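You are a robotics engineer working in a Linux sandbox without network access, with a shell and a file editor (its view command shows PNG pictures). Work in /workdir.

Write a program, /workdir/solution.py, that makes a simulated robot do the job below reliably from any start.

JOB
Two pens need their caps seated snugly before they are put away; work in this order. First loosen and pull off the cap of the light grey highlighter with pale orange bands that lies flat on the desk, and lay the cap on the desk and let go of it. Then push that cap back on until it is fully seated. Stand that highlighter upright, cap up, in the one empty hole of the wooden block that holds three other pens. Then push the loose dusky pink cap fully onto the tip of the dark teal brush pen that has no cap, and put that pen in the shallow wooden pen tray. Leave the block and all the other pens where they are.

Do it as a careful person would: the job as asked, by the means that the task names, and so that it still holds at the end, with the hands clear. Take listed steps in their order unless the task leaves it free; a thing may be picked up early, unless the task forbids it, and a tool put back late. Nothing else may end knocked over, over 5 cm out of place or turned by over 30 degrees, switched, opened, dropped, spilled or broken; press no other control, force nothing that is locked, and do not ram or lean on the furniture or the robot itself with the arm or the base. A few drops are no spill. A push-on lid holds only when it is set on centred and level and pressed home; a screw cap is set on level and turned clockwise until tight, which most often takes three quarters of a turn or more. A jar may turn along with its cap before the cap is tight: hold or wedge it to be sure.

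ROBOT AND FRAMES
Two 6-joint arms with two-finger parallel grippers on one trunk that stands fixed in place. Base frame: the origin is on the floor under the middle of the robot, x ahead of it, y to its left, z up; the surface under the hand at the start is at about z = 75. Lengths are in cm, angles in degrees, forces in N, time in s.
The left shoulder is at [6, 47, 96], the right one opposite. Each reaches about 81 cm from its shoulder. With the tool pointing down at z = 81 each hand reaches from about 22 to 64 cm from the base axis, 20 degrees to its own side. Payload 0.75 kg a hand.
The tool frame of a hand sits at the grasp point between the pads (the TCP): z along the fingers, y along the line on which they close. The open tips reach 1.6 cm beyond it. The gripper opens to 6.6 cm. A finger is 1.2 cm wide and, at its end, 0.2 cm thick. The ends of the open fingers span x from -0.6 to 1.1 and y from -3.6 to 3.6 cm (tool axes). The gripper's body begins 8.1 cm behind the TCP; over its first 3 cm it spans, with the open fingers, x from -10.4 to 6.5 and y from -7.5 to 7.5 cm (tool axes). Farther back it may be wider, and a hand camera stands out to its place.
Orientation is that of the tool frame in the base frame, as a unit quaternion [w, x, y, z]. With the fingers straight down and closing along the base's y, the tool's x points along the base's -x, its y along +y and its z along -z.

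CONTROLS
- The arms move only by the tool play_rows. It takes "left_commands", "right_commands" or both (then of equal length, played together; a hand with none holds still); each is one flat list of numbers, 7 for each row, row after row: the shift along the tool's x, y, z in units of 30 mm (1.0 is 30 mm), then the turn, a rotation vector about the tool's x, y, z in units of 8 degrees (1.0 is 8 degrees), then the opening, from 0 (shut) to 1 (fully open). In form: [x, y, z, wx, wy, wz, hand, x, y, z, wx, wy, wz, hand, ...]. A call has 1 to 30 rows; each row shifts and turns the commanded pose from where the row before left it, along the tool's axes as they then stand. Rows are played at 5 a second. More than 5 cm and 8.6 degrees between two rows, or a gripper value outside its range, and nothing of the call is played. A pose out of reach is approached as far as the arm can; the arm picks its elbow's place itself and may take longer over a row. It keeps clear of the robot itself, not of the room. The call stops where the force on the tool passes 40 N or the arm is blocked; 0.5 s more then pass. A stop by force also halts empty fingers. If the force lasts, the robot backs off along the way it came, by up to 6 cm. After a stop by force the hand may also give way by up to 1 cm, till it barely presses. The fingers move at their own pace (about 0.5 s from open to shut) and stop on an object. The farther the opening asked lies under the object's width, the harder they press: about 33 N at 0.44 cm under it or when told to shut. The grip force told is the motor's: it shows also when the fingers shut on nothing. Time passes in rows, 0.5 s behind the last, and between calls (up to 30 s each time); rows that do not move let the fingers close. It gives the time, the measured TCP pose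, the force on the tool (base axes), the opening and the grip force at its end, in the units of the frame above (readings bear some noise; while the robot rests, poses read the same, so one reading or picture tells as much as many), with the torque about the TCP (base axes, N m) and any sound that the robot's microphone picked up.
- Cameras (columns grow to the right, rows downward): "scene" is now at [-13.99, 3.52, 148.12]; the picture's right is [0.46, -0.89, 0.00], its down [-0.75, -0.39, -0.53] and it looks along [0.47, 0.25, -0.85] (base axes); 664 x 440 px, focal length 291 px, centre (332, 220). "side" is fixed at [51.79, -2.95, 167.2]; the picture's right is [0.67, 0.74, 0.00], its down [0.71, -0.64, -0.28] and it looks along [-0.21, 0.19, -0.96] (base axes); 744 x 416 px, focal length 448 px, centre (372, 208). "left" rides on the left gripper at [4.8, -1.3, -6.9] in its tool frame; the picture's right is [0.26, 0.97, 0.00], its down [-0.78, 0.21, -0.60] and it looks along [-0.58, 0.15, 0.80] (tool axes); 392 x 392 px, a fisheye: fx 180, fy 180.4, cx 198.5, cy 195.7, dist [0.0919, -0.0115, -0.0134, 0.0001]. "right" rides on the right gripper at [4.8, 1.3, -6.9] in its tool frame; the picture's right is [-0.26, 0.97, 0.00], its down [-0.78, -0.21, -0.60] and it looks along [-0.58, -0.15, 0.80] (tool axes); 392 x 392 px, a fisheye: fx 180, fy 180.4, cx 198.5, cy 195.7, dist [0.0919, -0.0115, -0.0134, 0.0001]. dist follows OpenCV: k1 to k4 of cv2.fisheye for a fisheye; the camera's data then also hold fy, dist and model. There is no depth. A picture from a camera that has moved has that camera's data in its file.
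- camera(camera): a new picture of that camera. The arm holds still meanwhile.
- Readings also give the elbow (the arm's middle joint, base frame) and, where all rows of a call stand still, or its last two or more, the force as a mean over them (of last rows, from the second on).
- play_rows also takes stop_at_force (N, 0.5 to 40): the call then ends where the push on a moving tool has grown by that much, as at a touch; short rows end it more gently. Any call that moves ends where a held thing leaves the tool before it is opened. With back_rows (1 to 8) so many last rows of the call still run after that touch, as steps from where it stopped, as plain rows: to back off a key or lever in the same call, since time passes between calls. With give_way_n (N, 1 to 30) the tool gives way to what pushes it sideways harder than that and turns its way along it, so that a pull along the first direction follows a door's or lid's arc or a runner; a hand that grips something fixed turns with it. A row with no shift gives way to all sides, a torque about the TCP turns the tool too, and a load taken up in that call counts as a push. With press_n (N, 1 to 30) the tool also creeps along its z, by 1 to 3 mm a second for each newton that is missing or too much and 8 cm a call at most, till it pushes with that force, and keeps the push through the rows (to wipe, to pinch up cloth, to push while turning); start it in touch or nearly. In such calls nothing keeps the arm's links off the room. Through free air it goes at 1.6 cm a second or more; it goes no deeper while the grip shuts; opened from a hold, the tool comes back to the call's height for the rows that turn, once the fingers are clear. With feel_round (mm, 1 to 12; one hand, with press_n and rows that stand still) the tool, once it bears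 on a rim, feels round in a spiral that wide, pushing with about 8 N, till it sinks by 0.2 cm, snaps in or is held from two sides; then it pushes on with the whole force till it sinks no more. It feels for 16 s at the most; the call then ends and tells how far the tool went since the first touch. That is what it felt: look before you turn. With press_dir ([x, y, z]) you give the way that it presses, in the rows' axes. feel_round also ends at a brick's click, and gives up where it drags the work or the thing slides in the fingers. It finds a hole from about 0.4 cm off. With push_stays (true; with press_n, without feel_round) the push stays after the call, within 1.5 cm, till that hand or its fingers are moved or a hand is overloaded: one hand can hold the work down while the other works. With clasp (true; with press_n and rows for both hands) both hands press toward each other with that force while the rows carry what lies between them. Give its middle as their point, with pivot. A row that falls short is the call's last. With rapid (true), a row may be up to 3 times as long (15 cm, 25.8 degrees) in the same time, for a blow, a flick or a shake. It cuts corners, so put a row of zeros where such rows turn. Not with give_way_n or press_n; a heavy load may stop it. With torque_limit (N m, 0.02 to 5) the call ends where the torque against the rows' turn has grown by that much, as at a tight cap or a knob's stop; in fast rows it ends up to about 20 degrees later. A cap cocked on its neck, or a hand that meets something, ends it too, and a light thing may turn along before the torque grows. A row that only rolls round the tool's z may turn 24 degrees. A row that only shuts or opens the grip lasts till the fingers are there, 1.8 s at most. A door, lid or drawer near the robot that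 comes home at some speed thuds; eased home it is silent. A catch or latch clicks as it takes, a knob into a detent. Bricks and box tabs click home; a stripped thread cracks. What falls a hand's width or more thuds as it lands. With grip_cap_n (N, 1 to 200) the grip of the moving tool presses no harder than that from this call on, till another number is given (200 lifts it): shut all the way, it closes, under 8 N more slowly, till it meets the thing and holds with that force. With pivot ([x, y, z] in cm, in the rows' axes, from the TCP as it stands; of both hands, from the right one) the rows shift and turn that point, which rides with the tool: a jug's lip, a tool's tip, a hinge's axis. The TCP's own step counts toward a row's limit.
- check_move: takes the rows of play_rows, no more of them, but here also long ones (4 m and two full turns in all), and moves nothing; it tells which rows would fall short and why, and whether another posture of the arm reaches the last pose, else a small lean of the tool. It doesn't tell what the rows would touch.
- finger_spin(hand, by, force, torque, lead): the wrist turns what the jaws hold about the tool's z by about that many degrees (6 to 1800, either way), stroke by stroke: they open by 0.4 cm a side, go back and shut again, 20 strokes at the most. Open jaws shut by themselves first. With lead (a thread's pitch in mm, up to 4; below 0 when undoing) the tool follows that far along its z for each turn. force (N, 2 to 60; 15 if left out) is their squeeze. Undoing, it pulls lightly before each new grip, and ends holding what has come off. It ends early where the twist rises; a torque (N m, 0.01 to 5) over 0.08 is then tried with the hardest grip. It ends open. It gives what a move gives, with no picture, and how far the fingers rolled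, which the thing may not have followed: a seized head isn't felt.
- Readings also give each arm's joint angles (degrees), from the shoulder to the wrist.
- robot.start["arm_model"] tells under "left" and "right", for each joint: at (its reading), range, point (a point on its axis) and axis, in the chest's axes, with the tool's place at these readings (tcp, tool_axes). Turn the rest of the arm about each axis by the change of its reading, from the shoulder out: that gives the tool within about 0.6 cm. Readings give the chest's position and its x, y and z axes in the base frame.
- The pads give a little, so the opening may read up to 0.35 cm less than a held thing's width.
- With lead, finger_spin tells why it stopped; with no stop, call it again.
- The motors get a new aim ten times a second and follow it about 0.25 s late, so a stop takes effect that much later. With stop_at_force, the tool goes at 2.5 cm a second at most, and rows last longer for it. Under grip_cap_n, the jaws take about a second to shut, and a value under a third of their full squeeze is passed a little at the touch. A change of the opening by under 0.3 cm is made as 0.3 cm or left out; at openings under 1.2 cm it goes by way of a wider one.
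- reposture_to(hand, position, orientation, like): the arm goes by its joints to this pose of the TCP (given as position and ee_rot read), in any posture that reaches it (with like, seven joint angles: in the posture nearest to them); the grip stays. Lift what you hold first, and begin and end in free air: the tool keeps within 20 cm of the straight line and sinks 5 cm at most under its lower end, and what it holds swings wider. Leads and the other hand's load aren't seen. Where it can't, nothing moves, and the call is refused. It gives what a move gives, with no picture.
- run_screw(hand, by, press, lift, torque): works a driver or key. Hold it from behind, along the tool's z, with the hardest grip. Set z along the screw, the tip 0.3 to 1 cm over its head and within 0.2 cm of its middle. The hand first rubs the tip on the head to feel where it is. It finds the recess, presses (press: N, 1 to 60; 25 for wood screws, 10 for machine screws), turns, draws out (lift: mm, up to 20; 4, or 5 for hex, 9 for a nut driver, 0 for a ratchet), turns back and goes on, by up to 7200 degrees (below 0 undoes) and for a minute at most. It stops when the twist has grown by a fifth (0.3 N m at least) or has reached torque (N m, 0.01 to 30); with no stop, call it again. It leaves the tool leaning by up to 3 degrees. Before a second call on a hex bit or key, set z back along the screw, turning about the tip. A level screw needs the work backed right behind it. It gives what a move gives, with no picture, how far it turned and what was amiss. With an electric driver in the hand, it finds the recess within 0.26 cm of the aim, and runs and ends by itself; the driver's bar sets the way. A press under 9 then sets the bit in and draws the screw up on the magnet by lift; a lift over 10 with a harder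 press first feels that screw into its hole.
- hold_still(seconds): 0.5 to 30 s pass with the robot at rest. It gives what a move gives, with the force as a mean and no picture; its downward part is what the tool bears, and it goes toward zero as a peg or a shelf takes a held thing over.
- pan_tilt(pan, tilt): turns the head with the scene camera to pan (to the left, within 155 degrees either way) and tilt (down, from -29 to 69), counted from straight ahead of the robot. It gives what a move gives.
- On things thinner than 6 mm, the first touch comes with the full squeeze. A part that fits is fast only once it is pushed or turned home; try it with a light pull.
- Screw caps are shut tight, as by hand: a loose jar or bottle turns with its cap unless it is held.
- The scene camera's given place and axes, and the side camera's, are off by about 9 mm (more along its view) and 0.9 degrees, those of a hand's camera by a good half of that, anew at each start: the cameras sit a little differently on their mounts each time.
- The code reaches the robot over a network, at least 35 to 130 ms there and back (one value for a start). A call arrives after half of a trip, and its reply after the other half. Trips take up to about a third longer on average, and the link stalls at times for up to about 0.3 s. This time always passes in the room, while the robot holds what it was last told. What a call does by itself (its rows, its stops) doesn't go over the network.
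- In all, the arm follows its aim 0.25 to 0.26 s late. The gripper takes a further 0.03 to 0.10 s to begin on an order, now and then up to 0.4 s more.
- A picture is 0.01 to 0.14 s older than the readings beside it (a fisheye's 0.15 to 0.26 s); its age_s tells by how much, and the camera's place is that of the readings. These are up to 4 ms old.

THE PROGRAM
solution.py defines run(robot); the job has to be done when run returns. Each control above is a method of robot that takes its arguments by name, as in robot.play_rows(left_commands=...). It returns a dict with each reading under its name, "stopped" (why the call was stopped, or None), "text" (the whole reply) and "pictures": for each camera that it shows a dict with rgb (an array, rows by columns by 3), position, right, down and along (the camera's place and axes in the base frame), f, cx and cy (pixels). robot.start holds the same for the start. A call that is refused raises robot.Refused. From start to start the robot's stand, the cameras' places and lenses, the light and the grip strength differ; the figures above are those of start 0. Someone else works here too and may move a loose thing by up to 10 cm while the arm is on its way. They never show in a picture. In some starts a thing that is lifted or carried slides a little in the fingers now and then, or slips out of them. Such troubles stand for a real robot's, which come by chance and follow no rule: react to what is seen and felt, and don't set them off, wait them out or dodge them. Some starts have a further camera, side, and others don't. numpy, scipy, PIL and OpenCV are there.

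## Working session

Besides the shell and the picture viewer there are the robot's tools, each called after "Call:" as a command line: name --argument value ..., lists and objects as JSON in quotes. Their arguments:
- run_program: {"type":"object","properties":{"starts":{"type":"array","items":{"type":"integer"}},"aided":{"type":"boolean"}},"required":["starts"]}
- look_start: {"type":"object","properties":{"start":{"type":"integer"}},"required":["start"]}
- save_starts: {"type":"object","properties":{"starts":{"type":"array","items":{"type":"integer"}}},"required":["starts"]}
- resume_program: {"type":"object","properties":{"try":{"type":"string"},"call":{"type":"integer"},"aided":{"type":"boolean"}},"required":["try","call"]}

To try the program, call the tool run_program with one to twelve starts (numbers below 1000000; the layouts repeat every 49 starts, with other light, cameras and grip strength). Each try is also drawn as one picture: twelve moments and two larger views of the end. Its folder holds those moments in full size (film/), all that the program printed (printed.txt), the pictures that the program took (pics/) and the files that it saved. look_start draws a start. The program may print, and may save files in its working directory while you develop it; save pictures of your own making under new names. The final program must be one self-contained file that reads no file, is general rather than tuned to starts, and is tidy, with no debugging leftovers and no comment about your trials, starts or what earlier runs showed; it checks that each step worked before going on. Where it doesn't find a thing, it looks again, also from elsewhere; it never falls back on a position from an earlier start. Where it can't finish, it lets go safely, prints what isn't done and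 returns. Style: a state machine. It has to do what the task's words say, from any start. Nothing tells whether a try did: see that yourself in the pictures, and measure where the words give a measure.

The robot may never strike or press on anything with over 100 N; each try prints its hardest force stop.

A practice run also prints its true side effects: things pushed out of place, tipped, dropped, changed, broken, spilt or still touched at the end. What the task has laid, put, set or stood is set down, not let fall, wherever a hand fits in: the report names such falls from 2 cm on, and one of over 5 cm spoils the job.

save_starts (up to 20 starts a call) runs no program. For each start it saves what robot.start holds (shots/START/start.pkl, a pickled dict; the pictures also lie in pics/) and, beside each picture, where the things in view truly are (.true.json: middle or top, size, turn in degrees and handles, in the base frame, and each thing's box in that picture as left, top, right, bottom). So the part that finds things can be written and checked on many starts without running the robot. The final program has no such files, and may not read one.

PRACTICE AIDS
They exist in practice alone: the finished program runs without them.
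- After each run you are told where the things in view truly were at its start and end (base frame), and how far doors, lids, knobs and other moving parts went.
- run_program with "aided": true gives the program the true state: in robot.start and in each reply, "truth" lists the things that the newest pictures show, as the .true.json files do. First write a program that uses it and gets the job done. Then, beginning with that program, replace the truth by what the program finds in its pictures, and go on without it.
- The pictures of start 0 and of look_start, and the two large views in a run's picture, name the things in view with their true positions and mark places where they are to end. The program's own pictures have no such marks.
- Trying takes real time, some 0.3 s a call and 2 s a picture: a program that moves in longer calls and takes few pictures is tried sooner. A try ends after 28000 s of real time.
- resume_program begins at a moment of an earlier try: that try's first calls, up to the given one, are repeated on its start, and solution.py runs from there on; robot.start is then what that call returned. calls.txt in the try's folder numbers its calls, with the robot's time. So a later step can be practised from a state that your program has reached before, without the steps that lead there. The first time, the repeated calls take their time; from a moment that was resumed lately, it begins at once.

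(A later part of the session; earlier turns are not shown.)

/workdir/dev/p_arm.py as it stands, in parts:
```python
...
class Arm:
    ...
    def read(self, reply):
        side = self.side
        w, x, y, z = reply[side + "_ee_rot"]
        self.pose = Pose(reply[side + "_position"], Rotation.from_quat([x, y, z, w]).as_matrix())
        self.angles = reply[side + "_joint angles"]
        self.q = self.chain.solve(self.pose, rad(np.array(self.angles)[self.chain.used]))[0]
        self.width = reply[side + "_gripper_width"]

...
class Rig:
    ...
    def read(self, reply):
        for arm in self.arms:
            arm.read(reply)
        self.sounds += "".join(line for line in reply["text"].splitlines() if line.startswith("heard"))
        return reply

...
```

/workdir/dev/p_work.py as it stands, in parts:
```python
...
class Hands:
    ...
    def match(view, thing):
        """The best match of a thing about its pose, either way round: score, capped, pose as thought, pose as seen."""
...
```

Call:
run_program --starts '[6174,27182,8128,524287]' --aided true

```text
start 6174: the program ran to its end; ended at 1373 s after 674 calls; force stops 1, the hardest at 40 N; side effects: none; picture: runs/044_start6174/film.png
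truly, at the start (base frame, cm): apricot highlighter middle [54.2, -3.0, 75.6], turned -90.0 degrees; marker stand's hole top [52.0, 4.1, 75.4], turned -90.0 degrees; rose brush pen middle [54.1, 23.0, 75.5], turned -90.0 degrees; pen tray top [33.0, 26.0, 75.5], turned -90.0 degrees; blush highlighter cap middle [51.9, 6.7, 87.2], turned 0.0 degrees; coral pen cap middle [40.1, 34.5, 76.1], turned -90.0 degrees; moss pen cap middle [40.0, 36.6, 76.1], turned -90.0 degrees; plum pen cap middle [40.2, 32.5, 76.1], turned -90.0 degrees; sepia fineliner cap middle [51.9, 9.3, 87.2], turned 0.0 degrees; sky pen cap middle [40.0, 30.4, 76.1], turned -90.0 degrees; cocoa pen cap middle [40.1, 28.4, 76.1], turned -90.0 degrees; coral brush pen middle [32.6, 34.5, 76.0], turned -90.0 degrees; plum brush pen middle [32.7, 32.5, 76.0], turned -90.0 degrees; moss brush pen middle [32.5, 36.6, 76.0], turned -90.0 degrees; sky brush pen middle [32.5, 30.4, 76.0], turned -90.0 degrees; mist pen cap middle [40.2, 26.3, 76.1], turned -90.0 degrees
truly, at the end (base frame, cm): apricot highlighter middle [52.1, 4.2, 81.6], turned 22.0 degrees; marker stand's hole top [52.1, 4.1, 75.4], turned -90.0 degrees; rose brush pen middle [33.7, 18.6, 76.1], turned -108.0 degrees; pen tray top [33.0, 26.0, 75.5], turned -90.0 degrees; moss brush pen middle [32.5, 36.6, 76.0], turned -90.0 degrees; coral brush pen middle [32.6, 34.5, 76.0], turned -90.0 degrees; plum brush pen middle [32.7, 32.5, 76.0], turned -90.0 degrees; sky brush pen middle [32.5, 30.4, 76.0], turned -90.0 degrees; moss pen cap middle [40.0, 36.6, 76.1], turned -90.0 degrees; coral pen cap middle [40.1, 34.5, 76.1], turned -90.0 degrees; cocoa brush pen middle [32.6, 28.4, 76.0], turned -90.0 degrees; plum pen cap middle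 [40.2, 32.5, 76.1], turned -90.0 degrees; sky pen cap middle [40.0, 30.4, 76.1], turned -90.0 degrees; mist brush pen middle [32.7, 26.3, 76.0], turned -90.0 degrees; cocoa pen cap middle [40.1, 28.4, 76.1], turned -90.0 degrees; pen tray middle [33.0, 26.0, 75.8], turned -90.0 degrees
truly, parts that move: print key slides from 0 (shut) to 2 (open) mm: -0 at the start, -0 to -0 on the way, -0 at the end; cassette flap turns from 0 (shut) to 110 (open) degrees: -0 at the start, -0 to -0 on the way, -0 at the end; label printer's power key slides from 0 (shut) to 2 (open) mm: -0 at the start, -0 to -0 on the way, -0 at the end

start 27182: the program ran to its end; ended at 1572 s after 773 calls; force stops 3, the hardest at 40 N; side effects: none; picture: runs/044_start27182/film.png
truly, at the start (base frame, cm): apricot highlighter middle [54.2, -8.0, 75.6], turned -90.0 degrees; marker stand's hole top [52.0, -0.9, 75.4], turned -90.0 degrees; rose brush pen middle [54.0, 18.0, 75.5], turned -90.0 degrees; pen tray top [33.0, 21.0, 75.5], turned -90.0 degrees; blush highlighter cap middle [51.9, 1.7, 87.2], turned 0.0 degrees; sepia fineliner cap middle [51.9, 4.3, 87.2], turned 0.0 degrees; black fineliner cap middle [51.9, 6.9, 87.2], turned 0.0 degrees; rose pen cap middle [35.6, 2.0, 75.6], turned -90.0 degrees; mist pen cap middle [40.2, 21.3, 76.1], turned -90.0 degrees; brick pen cap middle [40.0, 19.3, 76.1], turned -90.0 degrees; mist brush pen middle [32.7, 21.3, 76.0], turned -90.0 degrees; cocoa pen cap middle [40.1, 23.4, 76.1], turned -90.0 degrees; brick brush pen middle [32.5, 19.3, 76.0], turned -90.0 degrees; cocoa brush pen middle [32.6, 23.4, 76.0], turned -90.0 degrees; blush highlighter middle [52.0, 1.7, 81.6], turned 0.0 degrees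; sky pen cap middle [40.0, 25.4, 76.1], turned -90.0 degrees
truly, at the end (base frame, cm): apricot highlighter middle [52.1, -1.2, 81.6], turned -46.0 degrees; marker stand's hole top [52.0, -1.2, 75.4], turned -90.0 degrees; rose brush pen middle [33.6, 13.5, 76.1], turned -72.0 degrees; pen tray top [33.0, 21.0, 75.5], turned -90.0 degrees; moss brush pen middle [32.5, 31.6, 76.0], turned -90.0 degrees; coral brush pen middle [32.6, 29.5, 76.0], turned -90.0 degrees; moss pen cap middle [40.0, 31.6, 76.1], turned -90.0 degrees; plum brush pen middle [32.7, 27.5, 76.0], turned -90.0 degrees; coral pen cap middle [40.1, 29.5, 76.1], turned -90.0 degrees; sky brush pen middle [32.5, 25.4, 76.0], turned -90.0 degrees; plum pen cap middle [40.2, 27.5, 76.1], turned -90.0 degrees; cocoa brush pen middle [32.6, 23.4, 76.0], turned -90.0 degrees; sky pen cap middle [40.0, 25.4, 76.1], turned -90.0 degrees; eraser middle [25.0, -23.0, 75.6], turned -90.0 degrees; mist brush pen middle [32.7, 21.3, 76.0], turned -90.0 degrees; cocoa pen cap middle [40.1, 23.4, 76.1], turned -90.0 degrees
truly, parts that move: print key slides from 0 (shut) to 2 (open) mm: -0 at the start, -0 to -0 on the way, -0 at the end; cassette flap turns from 0 (shut) to 110 (open) degrees: -0 at the start, -0 to -0 on the way, -0 at the end; label printer's power key slides from 0 (shut) to 2 (open) mm: -0 at the start, -0 to -0 on the way, -0 at the end
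recap: the highlighter's cap does not snap on

start 8128: the program ran to its end; ended at 1283 s after 608 calls; force stops 0; side effects: none; picture: runs/044_start8128/film.png
truly, at the start (base frame, cm): apricot highlighter middle [54.2, -8.0, 75.6], turned -90.0 degrees; marker stand's hole top [52.0, -0.9, 75.4], turned -90.0 degrees; rose brush pen middle [54.1, 18.0, 75.5], turned -90.0 degrees; pen tray top [33.0, 21.0, 75.5], turned -90.0 degrees; blush highlighter cap middle [51.9, 1.7, 87.2], turned 0.0 degrees; plum pen cap middle [40.2, 27.5, 76.1], turned -90.0 degrees; coral pen cap middle [40.1, 29.5, 76.1], turned -90.0 degrees; sky pen cap middle [40.0, 25.4, 76.1], turned -90.0 degrees; moss pen cap middle [40.0, 31.6, 76.1], turned -90.0 degrees; sepia fineliner cap middle [51.9, 4.3, 87.2], turned 0.0 degrees; cocoa pen cap middle [40.1, 23.4, 76.1], turned -90.0 degrees; mist pen cap middle [40.2, 21.3, 76.1], turned -90.0 degrees; plum brush pen middle [32.7, 27.5, 76.0], turned -90.0 degrees; coral brush pen middle [32.6, 29.5, 76.0], turned -90.0 degrees; sky brush pen middle [32.5, 25.4, 76.0], turned -90.0 degrees; moss brush pen middle [32.5, 31.6, 76.0], turned -90.0 degrees
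truly, at the end (base frame, cm): apricot highlighter middle [52.3, -0.9, 81.6], turned 14.0 degrees; marker stand's hole top [52.2, -0.9, 75.4], turned -89.0 degrees; rose brush pen middle [33.7, 13.6, 76.1], turned -70.0 degrees; pen tray top [33.0, 21.0, 75.5], turned -90.0 degrees; moss brush pen middle [32.5, 31.6, 76.0], turned -90.0 degrees; coral brush pen middle [32.6, 29.5, 76.0], turned -90.0 degrees; moss pen cap middle [40.0, 31.6, 76.1], turned -90.0 degrees; plum brush pen middle [32.7, 27.5, 76.0], turned -90.0 degrees; coral pen cap middle [40.1, 29.5, 76.1], turned -90.0 degrees; sky brush pen middle [32.5, 25.4, 76.0], turned -90.0 degrees; plum pen cap middle [40.2, 27.5, 76.1], turned -90.0 degrees; cocoa brush pen middle [32.6, 23.4, 76.0], turned -90.0 degrees; sky pen cap middle [40.0, 25.4, 76.1], turned -90.0 degrees; eraser middle [25.0, -23.0, 75.6], turned -90.0 degrees; mist brush pen middle [32.7, 21.3, 76.0], turned -90.0 degrees; cocoa pen cap middle [40.1, 23.4, 76.1], turned -90.0 degrees
truly, parts that move: print key slides from 0 (shut) to 2 (open) mm: -0 at the start, -0 to -0 on the way, -0 at the end; label printer's power key slides from 0 (shut) to 2 (open) mm: -0 at the start, -0 to -0 on the way, -0 at the end; cassette flap turns from 0 (shut) to 110 (open) degrees: -0 at the start, -0 to -0 on the way, -0 at the end

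start 524287: the program ran to its end; ended at 1354 s after 618 calls; force stops 0; side effects: none; picture: runs/044_start524287/film.png
truly, at the start (base frame, cm): apricot highlighter middle [54.2, -8.0, 75.6], turned -90.0 degrees; marker stand's hole top [52.0, -0.9, 75.4], turned -90.0 degrees; rose brush pen middle [54.1, 18.0, 75.5], turned -90.0 degrees; pen tray top [33.0, 21.0, 75.5], turned -90.0 degrees; plum pen cap middle [40.2, 27.5, 76.1], turned -90.0 degrees; sky pen cap middle [40.0, 25.4, 76.1], turned -90.0 degrees; coral pen cap middle [40.1, 29.5, 76.1], turned -90.0 degrees; cocoa pen cap middle [40.1, 23.4, 76.1], turned -90.0 degrees; moss pen cap middle [40.0, 31.6, 76.1], turned -90.0 degrees; black fineliner cap middle [51.9, 6.9, 87.2], turned 0.0 degrees; mist pen cap middle [40.2, 21.3, 76.1], turned -90.0 degrees; brick pen cap middle [40.0, 19.3, 76.1], turned -90.0 degrees; plum brush pen middle [32.7, 27.5, 76.0], turned -90.0 degrees; sky brush pen middle [32.5, 25.4, 76.0], turned -90.0 degrees; coral brush pen middle [32.6, 29.5, 76.0], turned -90.0 degrees; cocoa brush pen middle [32.6, 23.4, 76.0], turned -90.0 degrees
truly, at the end (base frame, cm): apricot highlighter middle [52.0, -1.1, 81.6], turned -72.0 degrees; marker stand's hole top [51.9, -1.0, 75.4], turned -90.0 degrees; rose brush pen middle [32.7, 13.0, 76.1], turned 108.0 degrees; pen tray top [33.0, 21.0, 75.5], turned -90.0 degrees; moss brush pen middle [32.5, 31.6, 76.0], turned -90.0 degrees; coral brush pen middle [32.6, 29.5, 76.0], turned -90.0 degrees; plum brush pen middle [32.7, 27.5, 76.0], turned -90.0 degrees; moss pen cap middle [40.0, 31.6, 76.1], turned -90.0 degrees; coral pen cap middle [40.1, 29.5, 76.1], turned -90.0 degrees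; sky brush pen middle [32.5, 25.4, 76.0], turned -90.0 degrees; plum pen cap middle [40.2, 27.5, 76.1], turned -90.0 degrees; cocoa brush pen middle [32.6, 23.4, 76.0], turned -90.0 degrees; sky pen cap middle [40.0, 25.4, 76.1], turned -90.0 degrees; mist brush pen middle [32.7, 21.3, 76.0], turned -90.0 degrees; eraser middle [25.0, -23.0, 75.6], turned -90.0 degrees; cocoa pen cap middle [40.1, 23.4, 76.1], turned -90.0 degrees
truly, parts that move: print key slides from 0 (shut) to 2 (open) mm: -0 at the start, -0 to -0 on the way, -0 at the end; label printer's power key slides from 0 (shut) to 2 (open) mm: -0 at the start, -0 to -0 on the way, -0 at the end; cassette flap turns from 0 (shut) to 110 (open) degrees: -0 at the start, -0 to -0 on the way, -0 at the end
```

```bash
cd /workdir/runs; cat > ../dev/t49.py <<'E'
import sys,glob,re,numpy as np
np.set_printoptions(precision=1,suppress=True,linewidth=200)
def arr(s): return np.array([float(x) for x in s.split()])
for d in sorted(glob.glob('/workdir/runs/'+sys.argv[1]+'_*')):
    print('##',d[-14:]); cur=None; S=[]
    for l in open(d+'/log.txt'):
        if 'SQUEEZE' in l: cur=dict(h=l.strip(),F=[],stop=False); S.append(cur)
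        elif l.startswith('     F'):
            a=[arr(x) for x in re.findall(r'\[([^\]]*)\]',l)]; cur['F'].append((a,l.split(']')[-1].strip()))
        elif 'passed its' in l and 'TROUBLE' not in l and cur: cur['stop']=True
    for s in S:
        k=[i for i,f in enumerate(s['F']) if f[1]]; k=k[0] if k else len(s['F'])-1
        a=s['F'][max(k-1,0)][0]; kind=s['F'][-1][1] or 'none'
        if 'pop' in kind: continue
        print(re.sub(r'[ .]+',' ',s['h'][8:]),kind[-4:],'cmd',2+2*k,'| before: l',a[0],'r',a[1],'| first l',s['F'][0][0][0],'STOP' if s['stop'] else '')
E
python ../dev/t49.py 044
```

```text
## 044_start27182
120 [ 72 50 76 -94 35 -139 ] [ 24 31 100 47 68 99 ] snap cmd 10 | before: l [-15.3  -0.7   0.6] r [13.8 -5.2 -2.2] | first l [ 3.   0.8 -1.6] 
258 [ 72 50 76 -93 35 -140 ] [ 23 31 101 48 68 96 ] snap cmd 12 | before: l [-22.3  -3.1   0.5] r [17.2 -5.5 -1.7] | first l [-0.5  0.2 -0.4] 
427 [ 70 55 61 -59 51 -151 ] [ 30 53 58 31 93 102 ] none cmd 16 | before: l [-21.9   0.5  -1.3] r [19.4 20.8 -0.5] | first l [ 1.3 -0.4 -0.7] STOP
442 [ 70 55 61 -60 51 -151 ] [ 30 53 56 30 94 104 ] none cmd 20 | before: l [-17.2  -0.3   0.2] r [27.9 -1.3  1.6] | first l [ 7.6  0.8 -3. ] STOP
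459 [ 69 54 61 -61 49 -151 ] [ 30 52 54 29 95 107 ] none cmd 22 | before: l [-33.1   0.4   0.5] r [28.5  9.2  0.9] | first l [ 7.1 -0.3 -1. ] STOP
585 [ 72 50 76 -96 35 -138 ] [ 26 32 94 37 72 106 ] snap cmd 10 | before: l [-8.3  1.1 -2.6] r [14.1 -7.8 -2.1] | first l [0.4 0.7 0. ] 
730 [ 72 40 94 -99 36 -139 ] [ 38 27 102 40 58 130 ] snap cmd 10 | before: l [-6.5  2.5 -2.3] r [ 3.   3.2 -0.2] | first l [ 0.9  1.1 -1.9] 
## 44_start524287
130 [ 72 50 75 -93 36 -140 ] [ 24 28 102 46 67 103 ] snap cmd 12 | before: l [-17.2  -0.4  -0.5] r [13.2  0.9 -1.6] | first l [ 2.4 -0.1 -0.6] 
282 [ 70 54 65 -66 45 -143 ] [ 30 52 57 29 94 102 ] snap cmd 10 | before: l [-9.1 -0.7 -1. ] r [ 8.9 17.8  0. ] | first l [ 4.1 -0.8 -1.9] 
421 [ 72 50 76 -95 35 -138 ] [ 24 31 97 43 70 102 ] snap cmd 10 | before: l [-19.8  -2.    1.1] r [11.2  3.1 -0.3] | first l [ 0.2  0.3 -0.6] 
574 [ 62 41 73 -19 38 143 ] [ 30 35 93 52 69 126 ] snap cmd 12 | before: l [-20.7  -6.1  -3. ] r [15.3 -1.2  0.5] | first l [-0.8 -1.  -0.9] 
## /044_start6174
149 [ 71 53 67 -68 46 -139 ] [ 30 51 60 31 91 104 ] snap cmd 20 | before: l [-31.9   1.3   2.8] r [25.3 -4.8  0.1] | first l [-1.3  0.7 -0.8] STOP
302 [ 71 56 61 -64 48 -144 ] [28 53 59 32 93 99 ] snap cmd 12 | before: l [-1.5 -1.9 -3.3] r [12.7 -2.7  0.4] | first l [ 7.9 -2.8 -3.9] 
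446 [ 70 42 92 -107 36 -125 ] [ 35 28 99 43 51 106 ] snap cmd 10 | before: l [-13.9  -1.3   1.3] r [13.  -1.2 -2.1] | first l [-0.1  0.8 -1.1] 
628 [ 72 44 86 -91 42 -139 ] [ 35 29 100 47 49 102 ] snap cmd 12 | before: l [-20.   -1.5   0.2] r [10.8  2.   1.2] | first l [ 0.8  0.7 -0.6] 
## /044_start8128
123 [ 72 50 75 -93 36 -140 ] [ 25 29 99 39 71 106 ] snap cmd 10 | before: l [-11.   -0.8   0.4] r [9.8 6.1 0.6] | first l [ 1.2  0.8 -0.2] 
271 [ 72 50 76 -93 35 -139 ] [ 25 28 101 39 69 105 ] snap cmd 10 | before: l [-16.9  -0.7  -0.2] r [ 16.6 -13.3  -2.1] | first l [ 1.1  1.1 -1.2] 
415 [ 72 50 74 -92 35 -141 ] [ 24 29 99 39 71 102 ] snap cmd 10 | before: l [-26.3  -3.1   0.8] r [13.7 -5.3 -0.3] | first l [ 0.2 -0.  -0.5] 
564 [ 62 41 73 -20 39 142 ] [ 31 38 86 44 78 130 ] snap cmd 10 | before: l [-11.9  -1.2  -1.7] r [8.1 3.5 1. ] | first l [ 0.  -0.1  0.2] 
```

```bash
cd /workdir/runs; grep -E "SQUEEZE|     F |MISFIT|meeting|hold at" 044_start27182/log.txt | awk '/SQUEEZE 427/{p=1} p{print; n++} n>44{exit}' | sed -E 's/ +/ /g' | cut -c1-200; grep -E "SQUEEZE|     F |MISFIT|meeting|hold at" 044_start27182/log.txt | grep -B8 "SQUEEZE 427" | sed -E 's/ +/ /g'| cut -c1-200; grep -h meeting 044_start27182/log.txt; grep -E "SQUEEZE|     F " 044_start6174/log.txt | awk '/SQUEEZE 149/{p=1} p{print; n++} n>12{exit}' | sed -E 's/ +/ /g' | cut -c1-200
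```

```text
 SQUEEZE 427 [ 70. 55. 61. -59. 51. -151.] [ 30. 53. 58. 31. 93. 102.]
 F 427 l [ 1.26 -0.37 -0.7 ] 1 r [-1.33 17.28 -1.2 ] 17 M [ 0.11 0.02 -0.03] [-0.2 -0.04 0.14] at [24.21 33.47 81.67] [-5.61 0.58 -0.96] 
 F 428 l [-1.07 -1.6 -2.7 ] 3 r [ 5.3 5.69 -2.19] 8 M [0.22 0.06 0.2 ] [-0.05 0.17 0.02] at [24.31 33.43 81.7 ] [-5.44 0.56 -0.95] 
 F 429 l [-3.66 -1.71 -2.21] 5 r [ 7.73 0.26 -1.39] 8 M [0.2 0.18 0.28] [-0.13 0.02 0.05] at [24.34 33.42 81.69] [-5.43 0.55 -0.95] 
 F 430 l [-0.97 -1.86 -2.3 ] 3 r [11.13 8.72 -1.68] 14 M [0.06 0.24 0.41] [-0.31 0.24 0.19] at [24.34 33.43 81.69] [-5.4 0.55 -0.96] 
 F 431 l [-5.32 -1.49 -1.91] 6 r [14.14 -6.59 -1.88] 16 M [0.06 0.19 0.45] [ 0.2 0.15 -0.14] at [24.42 33.38 81.69] [-5.35 0.53 -0.98] 
 F 432 l [-16.68 -0.06 -2.73] 17 r [17.08 -6.19 -1.07] 18 M [0.23 0.04 0.18] [ 0.09 -0.01 0.02] at [24.44 33.38 81.7 ] [-5.3 0.52 -0.99] 
 F 433 l [-21.93 0.51 -1.34] 22 r [19.38 20.76 -0.47] 28 M [0.38 0.18 0.32] [-0.36 0.17 0.25] at [24.52 33.39 81.69] [-5.19 0.52 -0.98] 
 F 436 l [11.05 -1.62 -2.08] 11 r [ 2.53 -23.46 -2.3 ] 24 M [-0.15 -0.24 -0.21] [ 0.21 -0.07 -0.14] at [24.55 33.57 81.97] [-5.31 0.57 -0.96] 
 r w 0.97 bias [ 0.03 0.09 -0.18] [ 1.83 1. -4.47] hold at -3.64 y -0.01 deep 0.14 lean 29.5 yaw 0.3 true [42.6, -13.5, 82.8] y16.0 t94
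 l w 0.97 bias [-0.07 0.19 -0.06] [-0.98 5.02 0.51] hold at 1.68 y 0.08 deep -0.96 lean 31.2 yaw 0.1 true [40.6, -8.1, 82.6] y24.0 t88
 MISFIT [0.07 0.03 0.34 1. ] true gap 0.14
 SQUEEZE 442 [ 70. 55. 61. -60. 51. -151.] [ 30. 53. 56. 30. 94. 104.]
 F 442 l [ 7.59 0.81 -2.99] 8 r [-1.51 17.85 1.22] 18 M [-0.05 -0.19 -0.3 ] [-0.29 0.01 0.23] at [25.45 34.09 82.22] [-5.39 0.5 -0.85] 
 F 443 l [17.1 -2.66 -3.61] 18 r [ 8.17 -26.83 -2.8 ] 28 M [0.07 0.11 0.33] [ 0.33 -0.21 -0.15] at [25.6 34.26 82.46] [-5.34 0.53 -0.94] 
 F 444 l [11.65 -2.36 -1.74] 12 r [ 11.12 -25.43 -2.24] 28 M [0.05 0.1 0.3 ] [ 0.31 -0.2 -0.14] at [25.6 34.32 82.52] [-5.32 0.54 -0.97] 
 F 445 l [-4.59 -1.1 -1.34] 5 r [11.97 -7.23 -1.25] 14 M [0.14 0.04 0.08] [ 0.04 -0.37 0.04] at [25.6 34.33 82.53] [-5.29 0.52 -0.97] 
 F 446 l [-2.24 -1.29 -0.57] 3 r [ 16.81 -24.06 -1.7 ] 29 M [0.25 0.15 0.36] [ 0.25 -0.05 -0.21] at [25.65 34.32 82.53] [-5.27 0.53 -1. ] 
 F 447 l [-22.14 1.09 0.57] 22 r [18.16 -4.55 0.38] 19 M [ 0.12 -0.11 -0. ] [-0.31 -0.28 0.26] at [25.65 34.33 82.52] [-5.26 0.53 -1. ] 
 F 448 l [-23.73 -0.71 0.39] 24 r [19.74 5.4 1.66] 21 M [0.25 0.12 0.23] [-0.38 -0.21 0.22] at [25.65 34.31 82.52] [-5.26 0.51 -0.99] 
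 F 449 l [-13.52 -2.18 0.36] 14 r [ 25.47 -15.7 -1.01] 30 M [0.36 0.21 0.45] [ 0.22 -0.02 -0.08] at [25.7 34.35 82.5 ] [-5.23 0.53 -1. ] 
 F 450 l [-17.17 -0.3 0.21] 17 r [27.9 -1.29 1.56] 28 M [0.09 0.33 0.59] [-0.24 -0.33 0.28] at [25.75 34.34 82.5 ] [-5.22 0.5 -0.96] 
 F 453 l [ 7.73 -0.35 -1.69] 8 r [ 1.55 -26.12 -4.02] 26 M [-0.15 -0.18 -0.1 ] [ 0.34 -0.09 -0.2 ] at [25.83 34.52 82.68] [-5.34 0.55 -0.97] 
 r w 0.97 bias [ 0.03 0.06 -0.18] [ 1.96 1.12 -4.73] hold at -3.64 y -0.01 deep 0.14 lean 29.7 yaw 0.4 true [43.4, -13.6, 83.9] y15.0 t95
 l w 0.97 bias [-0.08 0.18 -0.04] [-0.98 5.28 0.45] hold at 1.67 y 0.09 deep -1.00 lean 30.2 yaw 0.1 true [41.5, -8.2, 83.6] y22.0 t90
 MISFIT [0.06 0.03 2.22 1. ] true gap 0.11
 SQUEEZE 459 [ 69. 54. 61. -61. 49. -151.] [ 30. 52. 54. 29. 95. 107.]
 F 459 l [ 7.1 -0.33 -0.98] 7 r [ -0.04 -11.5 -4.5 ] 12 M [ 0.02 -0.11 0.05] [ 0.37 0.13 -0.23] at [28.43 35.42 82.01] [-5.39 0.58 -0.92] 
 F 460 l [12.41 -1.21 -2.56] 13 r [ 9.28 -28.5 -4. ] 30 M [ 0.1 -0.08 0.19] [ 0.31 -0.08 -0.13] at [28.58 35.57 82.27] [-5.33 0.61 -0.97] 
 F 461 l [-5.6 -0.02 -0.8 ] 6 r [ 10.13 -23.08 -2.84] 25 M [ 0.08 -0.04 0.06] [ 0.31 -0.25 -0.13] at [28.59 35.58 82.29] [-5.33 0.59 -0.96] 
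 F 462 l [-9.05 0.8 -0.52] 9 r [ 15.53 -29.11 -4.43] 33 M [ 0.02 -0.12 0.14] [ 0.3 -0.2 -0.09] at [28.59 35.61 82.31] [-5.31 0.59 -0.96] 
 F 463 l [-14.23 -1.44 -0.14] 14 r [ 17.16 -24.98 -2.72] 30 M [0.35 0.11 0.36] [ 0.25 -0.22 -0.12] at [28.6 35.61 82.32] [-5.3 0.57 -0.98] 
 F 464 l [-3.25 -0.82 -1.33] 4 r [16.96 12.49 1.5 ] 21 M [0.09 0.25 0.47] [-0.34 -0.33 0.37] at [28.65 35.63 82.31] [-5.23 0.55 -0.98] 
 F 465 l [-4.61 -0.59 -2.16] 5 r [20.47 9.12 0.51] 22 M [0.34 0.19 0.41] [-0.44 0.07 0.22] at [28.69 35.65 82.26] [-5.2 0.53 -0.99] 
 F 466 l [-18.31 1.18 0.37] 18 r [ 25.29 -20.47 -0.75] 33 M [-0.04 0.2 0.26] [ 0.28 -0.29 -0.03] at [28.7 35.65 82.26] [-5.19 0.54 -0.99] 
 F 467 l [-25.32 0.57 0.45] 25 r [ 27.13 -11.8 -1.04] 30 M [0.23 0.23 0.4 ] [ 0.22 -0.46 0.05] at [28.71 35.65 82.27] [-5.19 0.54 -0.99] 
 F 468 l [-33.11 0.42 0.46] 33 r [28.47 9.2 0.89] 30 M [0.44 0.31 0.46] [-0.23 -0.34 0.34] at [28.76 35.67 82.29] [-5.19 0.54 -0.98] 
 F 471 l [15.86 -1.05 -2.45] 16 r [ 1.9 -27.33 -4.61] 28 M [-0.14 -0.15 -0.06] [ 0.32 -0.1 -0.17] at [28.83 35.88 82.5 ] [-5.31 0.6 -0.99] 
 r w 0.97 bias [ 0.04 0.05 -0.19] [ 2.06 1.35 -4.85] hold at -3.64 y -0.02 deep 0.17 lean 30.2 yaw 0.2 true [44.1, -13.7, 85.2] y13.0 t98
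 l w 0.97 bias [-0.08 0.19 -0.02] [-0.9 5.47 0.32] hold at 1.64 y 0.10 deep -1.04 lean 28.9 yaw -0.1 true [42.3, -8.3, 84.6] y19.0 t92
 MISFIT [0.09 0.05 3.15 1. ] true gap 0.1
 pinch highlighter right 17.8 hold at -3.50 y 0.00 deep -0.00 lean 20.0 yaw 0.0 roll 0
 r w 0.97 bias [-0.96 0.18 -0.46] [-0.58 -1.21 0.61] hold at -3.78 y -0.01 deep 0.11 lean 19.4 yaw 0.6 true [42.0, -17.5, 79.8] y178.0 t90
 pinch highlighter's cap left 18.6 hold at 2.10 y 0.00 deep -0.00 lean 28.0 yaw 0.0 roll 0
 l w 1.21 bias [-0.56 0.22 -0.94] [ 0.8 0.01 -2.18] hold at 1.96 y 0.07 deep 0.21 lean 29.2 yaw 0.4 true [36.6, -3.6, 80.3] y-4.0 t91
 l w 0.97 bias [-0.02 0.09 -0.05] [-2. 3.13 2.38] hold at 1.83 y 0.10 deep -1.02 lean 29.7 yaw 0.2 true [40.2, -7.9, 81.9] y26.0 t87
 MISFIT [2.05 0.04 0.68 1. ] true gap 2.19
 r w 0.97 bias [ 0.07 0.08 -0.18] [ 1.44 0.15 -3.84] hold at -3.63 y -0.02 deep 0.13 lean 28.7 yaw 0.6 true [42.6, -14.1, 82.1] y19.0 t92
 l w 0.97 bias [-0.04 0.2 -0.03] [-1.28 4.03 1.06] hold at 1.81 y 0.09 deep -1.01 lean 29.5 yaw 0.1 true [40.2, -7.9, 82.0] y26.0 t87
 MISFIT [0.82 0.03 1.79 1. ] true gap 1.02
 r w 0.97 bias [ 0.06 0.07 -0.2 ] [ 1.92 1.24 -4.64] hold at -3.65 y -0.02 deep 0.16 lean 29.8 yaw 0.2 true [42.3, -13.6, 82.2] y17.0 t94
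 l w 0.97 bias [-0.06 0.22 -0.02] [-0.94 5.22 0.38] hold at 1.83 y 0.09 deep -1.03 lean 29.7 yaw 0.0 true [40.1, -7.9, 82.0] y26.0 t87
 MISFIT [0.16 0.02 1.82 1. ] true gap 0.49
 SQUEEZE 427 [ 70. 55. 61. -59. 51. -151.] [ 30. 53. 58. 31. 93. 102.]
  meeting [ 38. -14.  84.] hd 90.0 el 0.0 ups [ 0.5  -0.    0.87] [-0.87  0.    0.5 ]
  meeting [ 38. -14.  84.] hd 90.0 el 0.0 ups [ 0.5  -0.    0.87] [-0.87  0.    0.5 ]
  meeting [ 38. -14.  84.] hd 90.0 el 0.0 ups [ 0.5  -0.    0.87] [-0.87  0.    0.5 ]
  meeting [ 38. -14.  84.] hd 90.0 el 0.0 ups [ 0.5  -0.    0.87] [-0.87  0.    0.5 ]
  meeting [ 38. -14.  84.] hd 90.0 el 0.0 ups [ 0.5  -0.    0.87] [-0.87  0.    0.5 ]
  meeting [38. -8. 84.] hd 110.0 el 0.0 ups [0.47 0.17 0.87] [-0.66 -0.24  0.71]
  meeting [ 38. -14.  84.] hd 90.0 el 0.0 ups [ 0.5  -0.    0.87] [-0.87  0.    0.5 ]
  meeting [35. -8. 84.] hd -110.0 el 0.0 ups [-0.81  0.3   0.5 ] [ 0.47 -0.17  0.87]
 SQUEEZE 149 [ 71. 53. 67. -68. 46. -139.] [ 30. 51. 60. 31. 91. 104.]
 F 149 l [-1.28 0.74 -0.79] 2 r [-0.28 1.75 -3.09] 4 M [0.2 0.01 0.09] [ 0.2 -0. -0.11] at [30.74 33.6 79.76] [-5.6 0.01 -0.48] 
 F 150 l [-22.68 1.59 1.75] 23 r [ 4.25 10.13 -0.59] 11 M [ 0.07 -0.01 -0.07] [-0.09 0.06 0.03] at [30.78 33.57 79.78] [-5.54 -0.02 -0.48] 
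 F 151 l [-12.41 1.12 0.22] 12 r [ 10.87 -23.14 -3.09] 26 M [0.17 0.1 0.44] [ 0.28 -0.06 -0.16] at [30.9 33.58 79.85] [-5.53 -0.03 -0.58] 
 F 152 l [-22.58 1.33 1.74] 23 r [11.69 3.67 0.15] 12 M [0.19 0.03 0.06] [-0.44 -0.2 0.41] at [30.92 33.59 79.87] [-5.48 -0.05 -0.57] 
 F 153 l [-23.28 1.83 1.3 ] 23 r [14.54 11.25 2.5 ] 19 M [0.13 0.13 0.02] [-0.5 -0.13 0.44] at [30.92 33.57 79.85] [-5.44 -0.08 -0.58] 
 F 154 l [-38.49 2.61 3.58] 39 r [17.57 14.78 0.82] 23 M [ 0.14 0.03 -0.15] [-0.57 0.21 0.48] at [30.9 33.55 79.79] [-5.48 -0.09 -0.56] 
 F 155 l [-18.08 -0.35 0.23] 18 r [20.7 15.31 1.44] 26 M [0.1 0.37 0.62] [-0.47 0.18 0.44] at [30.98 33.51 79.84] [-5.44 -0.13 -0.5 ] 
 F 156 l [-23.98 -0.31 0.16] 24 r [22.04 13.9 2.42] 26 M [0.34 0.27 0.5 ] [-0.62 0.04 0.56] at [31.01 33.52 79.82] [-5.4 -0.12 -0.49] 
 F 157 l [-31.92 1.27 2.79] 32 r [25.28 -4.82 0.12] 26 M [0.15 0.33 0.61] [ 0.07 -0.54 0.27] at [31.1 33.55 79.86] [-5.29 -0.09 -0.47] 
 F 160 l [ 5.82 -0.47 -3.54] 7 r [ 0.32 -11.35 -2.24] 12 M [ 0.01 -0.26 -0.22] [ 0.3 0. -0.24] at [31.14 33.59 79.91] [-5.28 -0.05 -0.41] snap
 SQUEEZE 227 [ 73. 47. 74. -67. 49. -139.] [ 33. 48. 64. 34. 90. 103.]
 F 227 l [-0.29 0.79 -0.91] 1 r [-1.36 0.14 0.06] 1 M [ 0.2 -0.04 -0.06] [-0.08 -0.03 -0.02] at [-23.25 -32.02 83.47] [ 5.67 -0.03 -0.11] 
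```

```bash
cd /workdir/runs; cat > ../dev/t50.py <<'E'
import sys,glob,re,numpy as np
rows=[]
for d in sorted(glob.glob('/workdir/runs/04[2-4]_*')+glob.glob('/workdir/runs/03[0-8]_*')+glob.glob('/workdir/runs/040_*')):
    try: L=open(d+'/log.txt').read().split('\n')
    except: continue
    cur=None
    for l in L:
        if l.startswith("  pinch highlighter's cap"): cur=dict(d=d[14:],w=[],deep=[],snap=0,obs=0,stop=0,at=[]); rows.append(cur)
        elif cur is not None:
            m=re.match(r'      l w ([\d.]+) .*hold at ([-\d.]+) y \S+ deep ([-\d.]+)',l)
            if m: cur['w'].append(float(m[1])); cur['deep'].append(float(m[3]))
            if 'MISFIT' in l: cur['obs']+=1
            if 'passed its' in l and 'TROUBLE' not in l: cur['stop']+=1
            if l.startswith('=='): cur['end']=l.split()[1]; cur=None
rows=[r for r in rows if len(r['w'])>3]
rows.sort(key=lambda r:r['w'][0])
print(len(rows))
for r in rows:
    if r['w'][0]<1.13 or min(r['deep'][3:])<-0.45 or r['obs']>12 or r['stop'] or r.get('end')=='recover': print(r['d'],'w',r['w'][0],r['w'][1],r['w'][-1],'deep',np.median(r['deep'][3:]).round(2),'obs',r['obs'],'stop',r['stop'],r.get('end'))
g=[r for r in rows if r['w'][0]>=1.13]; print(len(g), np.percentile([r['w'][0] for r in g],[0,10,50,90,100]), np.percentile([np.median(r['deep'][3:]) for r in g],[0,10,50,90,100]), np.percentile([r['obs'] for r in g],[10,50,90,100]))
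E
python ../dev/t50.py; sed -n 1,75p ../dev/p_shape.py
```

```text
101
033_start43 w 0.65 0.65 0.65 deep 0.05 obs 9 stop 0 recover
044_start27182 w 0.97 0.97 0.97 deep -1.02 obs 14 stop 3 recover
033_start47 w 0.98 0.98 0.98 deep -0.11 obs 14 stop 0 stand
034_start44 w 0.99 0.99 0.99 deep -0.14 obs 8 stop 0 stand
042_start1234 w 0.99 0.99 0.99 deep -0.6 obs 12 stop 0 recover
042_start1234 w 0.99 0.99 0.99 deep -0.65 obs 10 stop 0 stand
044_start524287 w 0.99 0.99 0.99 deep -0.96 obs 9 stop 0 clear
044_start524287 w 0.99 0.99 0.99 deep -0.24 obs 7 stop 0 clear
030_start34 w 1.0 1.0 1.0 deep 0.05 obs 15 stop 0 stand
033_start43 w 1.0 1.0 1.0 deep 0.0 obs 8 stop 0 stand
034_start56 w 1.0 1.0 1.0 deep 0.14 obs 7 stop 0 stand
042_start918273 w 1.0 1.0 1.0 deep -0.23 obs 8 stop 0 recover
043_start6174 w 1.0 1.0 1.0 deep -0.93 obs 27 stop 3 clear
030_start31 w 1.01 1.01 1.01 deep 0.11 obs 7 stop 0 stand
032_start255 w 1.01 1.01 1.01 deep 0.02 obs 8 stop 0 stand
033_start39 w 1.01 0.99 0.99 deep 0.04 obs 7 stop 0 stand
033_start46 w 1.01 0.99 0.99 deep 0.1 obs 7 stop 0 stand
033_start52 w 1.01 1.01 1.01 deep 0.06 obs 8 stop 0 stand
034_start39 w 1.01 1.01 1.01 deep 0.05 obs 7 stop 0 stand
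034_start54 w 1.01 1.01 1.01 deep 0.18 obs 8 stop 0 stand
035_start54 w 1.01 1.01 1.01 deep 0.03 obs 7 stop 0 stand
035_start59 w 1.01 1.01 1.01 deep 0.16 obs 11 stop 0 stand
038_start255 w 1.01 1.01 1.01 deep 0.1 obs 7 stop 0 stand
040_start27182 w 1.01 1.01 1.01 deep 0.05 obs 7 stop 0 stand
040_start8128 w 1.01 0.97 0.97 deep 0.17 obs 10 stop 0 stand
043_start27182 w 1.01 1.01 1.01 deep -0.46 obs 9 stop 0 clear
043_start27182 w 1.01 1.01 1.01 deep -0.34 obs 8 stop 0 clear
043_start27182 w 1.01 1.01 1.01 deep -0.21 obs 10 stop 2 stand
043_start606060 w 1.01 1.01 1.01 deep -0.36 obs 7 stop 0 clear
043_start606060 w 1.01 1.01 1.01 deep -0.21 obs 8 stop 0 clear
030_start38 w 1.02 1.02 1.02 deep 0.1 obs 8 stop 0 stand
034_start43 w 1.02 1.01 1.01 deep 0.05 obs 7 stop 0 stand
034_start55 w 1.02 1.02 1.02 deep 0.07 obs 20 stop 0 stand
035_start60 w 1.02 0.99 0.99 deep -0.06 obs 8 stop 0 stand
035_start61 w 1.02 1.0 1.0 deep 0.12 obs 8 stop 0 stand
038_start27 w 1.02 1.02 1.02 deep 0.08 obs 8 stop 0 stand
042_start12321 w 1.02 0.99 0.99 deep -0.05 obs 6 stop 0 recover
043_start12321 w 1.02 1.02 1.02 deep -0.03 obs 7 stop 0 clear
043_start12321 w 1.02 1.02 1.02 deep -0.08 obs 7 stop 0 clear
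043_start12321 w 1.02 1.02 1.02 deep 0.0 obs 7 stop 0 stand
043_start1234 w 1.02 1.01 1.02 deep -0.7 obs 17 stop 0 clear
030_start32 w 1.03 1.03 1.03 deep 0.06 obs 12 stop 0 stand
030_start33 w 1.03 1.03 1.03 deep 0.16 obs 7 stop 0 stand
030_start35 w 1.03 1.03 1.03 deep 0.14 obs 8 stop 0 stand
033_start1480 w 1.03 1.03 1.03 deep 0.12 obs 7 stop 0 stand
033_start35 w 1.03 1.01 1.01 deep 0.11 obs 8 stop 0 stand
034_start1480 w 1.03 1.03 1.03 deep 0.14 obs 25 stop 0 stand
038_start1480 w 1.03 1.03 1.03 deep 0.13 obs 8 stop 0 stand
038_start271828 w 1.03 1.03 1.03 deep 0.15 obs 8 stop 0 stand
042_start8128 w 1.03 1.01 1.01 deep -0.32 obs 11 stop 0 stand
035_start62 w 1.04 1.04 1.04 deep 0.11 obs 8 stop 0 stand
042_start1234 w 1.06 1.04 1.02 deep -0.39 obs 10 stop 0 recover
044_start524287 w 1.09 0.96 0.96 deep 0.16 obs 7 stop 0 stand
030_start36 w 1.12 1.01 1.01 deep 0.05 obs 7 stop 0 stand
038_start90210 w 1.12 0.98 0.98 deep 0.18 obs 8 stop 0 stand
042_start6174 w 1.12 1.12 1.12 deep -0.58 obs 14 stop 1 recover
043_start524287 w 1.12 1.12 1.09 deep -0.03 obs 10 stop 0 clear
042_start918273 w 1.14 1.12 1.0 deep 0.02 obs 8 stop 0 recover
044_start6174 w 1.14 1.12 1.04 deep -0.38 obs 12 stop 1 clear
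042_start918273 w 1.16 1.0 1.0 deep -0.39 obs 6 stop 0 stand
033_start40 w 1.17 1.17 1.14 deep 0.05 obs 13 stop 0 stand
042_start12321 w 1.17 1.17 0.81 deep -0.28 obs 20 stop 0 clear
043_start6174 w 1.18 1.18 1.16 deep -0.08 obs 18 stop 0 clear
042_start8128 w 1.19 0.77 0.76 deep -1.5 obs 17 stop 0 recover
042_start6174 w 1.2 1.2 1.16 deep 0.07 obs 15 stop 0 clear
042_start8128 w 1.21 1.21 0.85 deep -0.34 obs 15 stop 0 clear
042_start606060 w 1.22 1.22 1.01 deep -0.82 obs 16 stop 0 clear
042_start606060 w 1.22 1.22 0.83 deep -1.91 obs 19 stop 0 clear
043_start606060 w 1.22 1.22 1.22 deep -0.11 obs 15 stop 0 stand
043_start6174 w 1.24 1.24 1.24 deep -0.26 obs 7 stop 1 stand
44 [1.13 1.14 1.18 1.22 1.24] [-1.91  -0.387  0.005  0.144  0.255] [ 7.   8.  15.7 20. ]


# ---------------------------------------------------------------- what the things look like

# Colours, as steps in colour_features from that of the desk.
WOOD, PALE, SHADE = (0, 0, 0), (-0.06, 0.1, 0.04), (0, -0.01, -0.12)
HOLLOW, BLACK = (0.06, -0.1, -0.22), (-0.25, 0.3, -0.4)
GREY, ORANGE, SLATE, STEEL = (-0.3, 0.4, 0.1), (0.03, 0.13, 0.08), (-0.32, 0.36, -0.11), (-0.3, 0.32, 0.1)
TEAL, PINK, NIB, DARK = (-0.58, 0.43, -0.17), (0.14, 0.25, -0.1), (0.02, 0.07, -0.2), (0, 0.08, -0.24)


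class Outline:
    """Straight edges (start, end, step in colour, probe depth); seen from outside, they run clockwise."""

    def __init__(self, edges, spacing):
        rows = []
        for start, end, contrast, depth in edges:
            start, end = np.array(start, float), np.array(end, float)
            count = max(round(norm(end - start) / (spacing * depth)), 2)
            rows += [(start + (end - start) * (k + 0.5) / count, unit(end - start), contrast, depth)
                     for k in range(count)]
        self.points, self.tangents, self.contrast, self.depth = (np.array(part, np.float32) for part in zip(*rows))
        self.weight, self.centre = np.ones(len(rows), np.float32), self.points.mean(axis=0)

    def edges(self, eyes):
        size = (len(eyes), *self.points.shape)
        return np.broadcast_to(self.points, size), np.broadcast_to(self.tangents, size)


def rectangle(middle, half, contrast, depth):
    corners = np.array([(1, 1, 0), (1, -1, 0), (-1, -1, 0), (-1, 1, 0)]) * [*half, 0] + middle
    return [(corners[k - 1], corners[k], contrast, depth) for k in range(4)]


class Group:
    """Several shapes as one: (shape, pose, weight)."""

    def __init__(self, parts):
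        self.parts, self.centre = parts, parts[0][0].centre
        self.contrast = np.concatenate([shape.contrast for shape, _, _ in parts])
        self.depth = np.concatenate([shape.depth for shape, _, _ in parts])
        self.weight = np.concatenate([shape.weight * weight for shape, _, weight in parts])

    def edges(self, eyes):
        found = [(pose, *shape.edges(pose.local(eyes))) for shape, pose, _ in self.parts]
        return (np.hstack([pose.point(points) for pose, points, _ in found]).astype(np.float32),
                np.hstack([tangents @ pose.R.T for pose, _, tangents in found]).astype(np.float32))


class Rod:
    """A round thing along x, made of pieces (from x, to x, radius there, radius here, colour).

    A pen has its origin at its shoulder and a cap at its mouth, so that both have one pose when the cap is seated.
    behind and before are the colours beyond its two ends, None for an end that does not show. Where it lies alone,
    sides that run on beyond its ends count against it.
    """

    def __init__(self, pieces, behind=WOOD, before=WOOD, alone=False):
        self.pieces, self.back, self.front = pieces, pieces[0][0], pieces[-1][1]
        self.centre, self.radius = EX * (self.back + self.front) / 2, max(piece[2] for piece in pieces)
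        rows = []  # x, radius, angle from the eye, slope, facing (0 side, 1 ring, 2 end), contrast, depth, weight
        for k, (start, end, first, last, colour) in enumerate(pieces):
            count = max(round((end - start) / (0.35 if end > -4 else 0.6)), 1)
            for share in (np.arange(count) + 0.5) / count:
                radius = first + share * (last - first)
                rows += [(start + share * (end - start), radius, side * 90, (last - first) / (end - start), 0,
                          colour, min(0.6 * radius, 0.25), 1.0) for side in (1, -1)]
            beyond = pieces[k + 1][4] if k + 1 < len(pieces) else before or colour
            depth = min(0.25, 0.45 * min(piece[1] - piece[0] for piece in pieces[k:k + 2]))
            rows += [(end, last, turn, 0, 2 if beyond is WOOD else 1, np.subtract(colour, beyond), depth, 2.0)
                     for turn in (-25, 25)]
        rows += [(self.back, pieces[0][2], turn, 0, -2 if behind is WOOD else -1,
                  np.subtract(pieces[0][4], behind or pieces[0][4]), 0.25, 2.0) for turn in (-25, 25)]
        if alone:
            rows += [(end + way * beyond, self.radius, side * 90, 0, 0, piece[4], 0.25, -3.0)
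```

```bash
cd /workdir/runs/044_start27182; grep -n -A26 "pinch highlighter's cap" log.txt | grep -E "pinch|look|hold at|SHUT|move|GAUGE" | sed -n 29,50p | sed -E 's/ +/ /g' | cut -c1-190; grep -E "GAUGE|threaded" log.txt; ls | grep -E "look_3[6-9]|look_4[0-2]" | tr '\n' ' '
```

```text
515: pinch highlighter's cap left 19.6 hold at 2.10 y 0.00 deep -0.00 lean 28.0 yaw 0.0 roll 0
516- move 363 l err [ 0.04 -0.05 0.05] 0.2deg at [40.68 -2.87 79.1 ]
518- look 364 [0.84]
520- move 366 l err [ 0.08 0.03 -0.02] 0.4deg at [40.74 -2.8 76.83]
522- look 367 [0.76]
524- move 368 l err [-0.04 0.04 -0. ] 0.3deg at [40.63 -2.79 76.55]
525- move 369 l err [ 0.14 -0.22 0.35] 0.5deg at [40.82 -3.05 75.8 ]
526- SHUT 371 l [11.2, -12.5, 4.1] [3.7, -5.9, 7.7] 1.01 [ 49. 53. 69. 28. 41. 121.]
527- move 372 l err [-0.02 -0.06 -0.07] 0.3deg at [40.31 -3.09 80.16]
529- look 373 [0.52]
530- l w 0.97 bias [ 0.15 0.1 -0.51] [ 0.15 1. -0.26] hold at 1.80 y -0.01 deep -0.04 lean 27.5 yaw 0.0 true [40.4, -3.3, 80.6] y-5.0 t90
537- look 380 [0.74, 0.51, 0.64]
538- r w 0.97 bias [ 0.05 -0.01 -0.13] [ 0.79 -1.91 -1.47] hold at -3.62 y 0.00 deep 0.04 lean 26.9 yaw 0.9 true [42.7, -15.3, 81.8] y18.0 t93
539- l w 0.97 bias [-0.02 0.13 0.04] [-1.31 0.95 2.32] hold at 1.83 y 0.01 deep 0.05 lean 27.6 yaw 0.0 true [36.7, -6.3, 84.2] y20.0 t87
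541- move 383 l err [-0.03 0.04 -0.07] 0.3deg at [39.44 -7.14 81.78]
792: pinch highlighter's cap left 18.6 hold at 2.10 y 0.00 deep -0.00 lean 28.0 yaw 0.0 roll 0
793- move 543 l err [ 0.05 0.11 -0.09] 0.4deg at [36.85 -2.08 78.96]
795- look 544 [0.81]
797- move 546 l err [ 0.03 -0.02 0.04] 0.2deg at [36.86 -2.24 76.89]
799- look 547 [0.77]
801- move 549 l err [ 0.07 0.02 -0.08] 0.2deg at [36.92 -2.21 76.47]
802- move 550 l err [ 0.05 -0.14 0.42] 0.5deg at [36.9 -2.37 75.87]
  GAUGE 107 0.15
!! threaded 120
  GAUGE 242 0.06
!! threaded 258
  GAUGE 385 -0.7
  GAUGE 390 -1.04
!! threaded 427
  GAUGE 569 -0.15
!! threaded 585
  GAUGE 708 0.11
!! threaded 730
look_360_l.jpg look_364_l.jpg look_367_l.jpg look_373_l.jpg look_380_l.jpg look_380_r.jpg look_385_l.jpg look_385_r.jpg look_387_l.jpg look_387_r.jpg look_390_l.jpg look_390_r.jpg look_392_l.jpg look_392_r.jpg look_397_l.jpg look_397_r.jpg look_402_l.jpg look_402_r.jpg look_405_l.jpg look_405_r.jpg look_410_l.jpg look_410_r.jpg look_413_l.jpg look_413_r.jpg look_418_l.jpg look_418_r.jpg look_423_l.jpg look_423_r.jpg look_427_l.jpg look_427_r.jpg 
```

```bash
cd /workdir/runs/044_start27182; python - <<'E'
import cv2,numpy as np,glob
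ps=sorted(glob.glob('pics/*'))
print([p for p in ps if p.endswith('png')][100:104])
def crop(f,b=(130,130,690,690)):
    im=cv2.imread(f); return cv2.resize(im[b[1]:b[3],b[0]:b[2]],(480,480))
a=[crop(f) for f in ('look_367_l.jpg','look_373_l.jpg','look_392_r.jpg')]
b=[crop(f) for f in ('look_547_l.jpg',sorted(glob.glob('look_55[2-6]_l.jpg'))[0],sorted(glob.glob('look_57[0-6]_r.jpg'))[0])]
cv2.imwrite('/workdir/m.png',np.vstack([np.hstack(a),np.hstack(b)]))
E
```

```text
['pics/421_left.png', 'pics/428_right.png', 'pics/429_left.png', 'pics/433_right.png']
```

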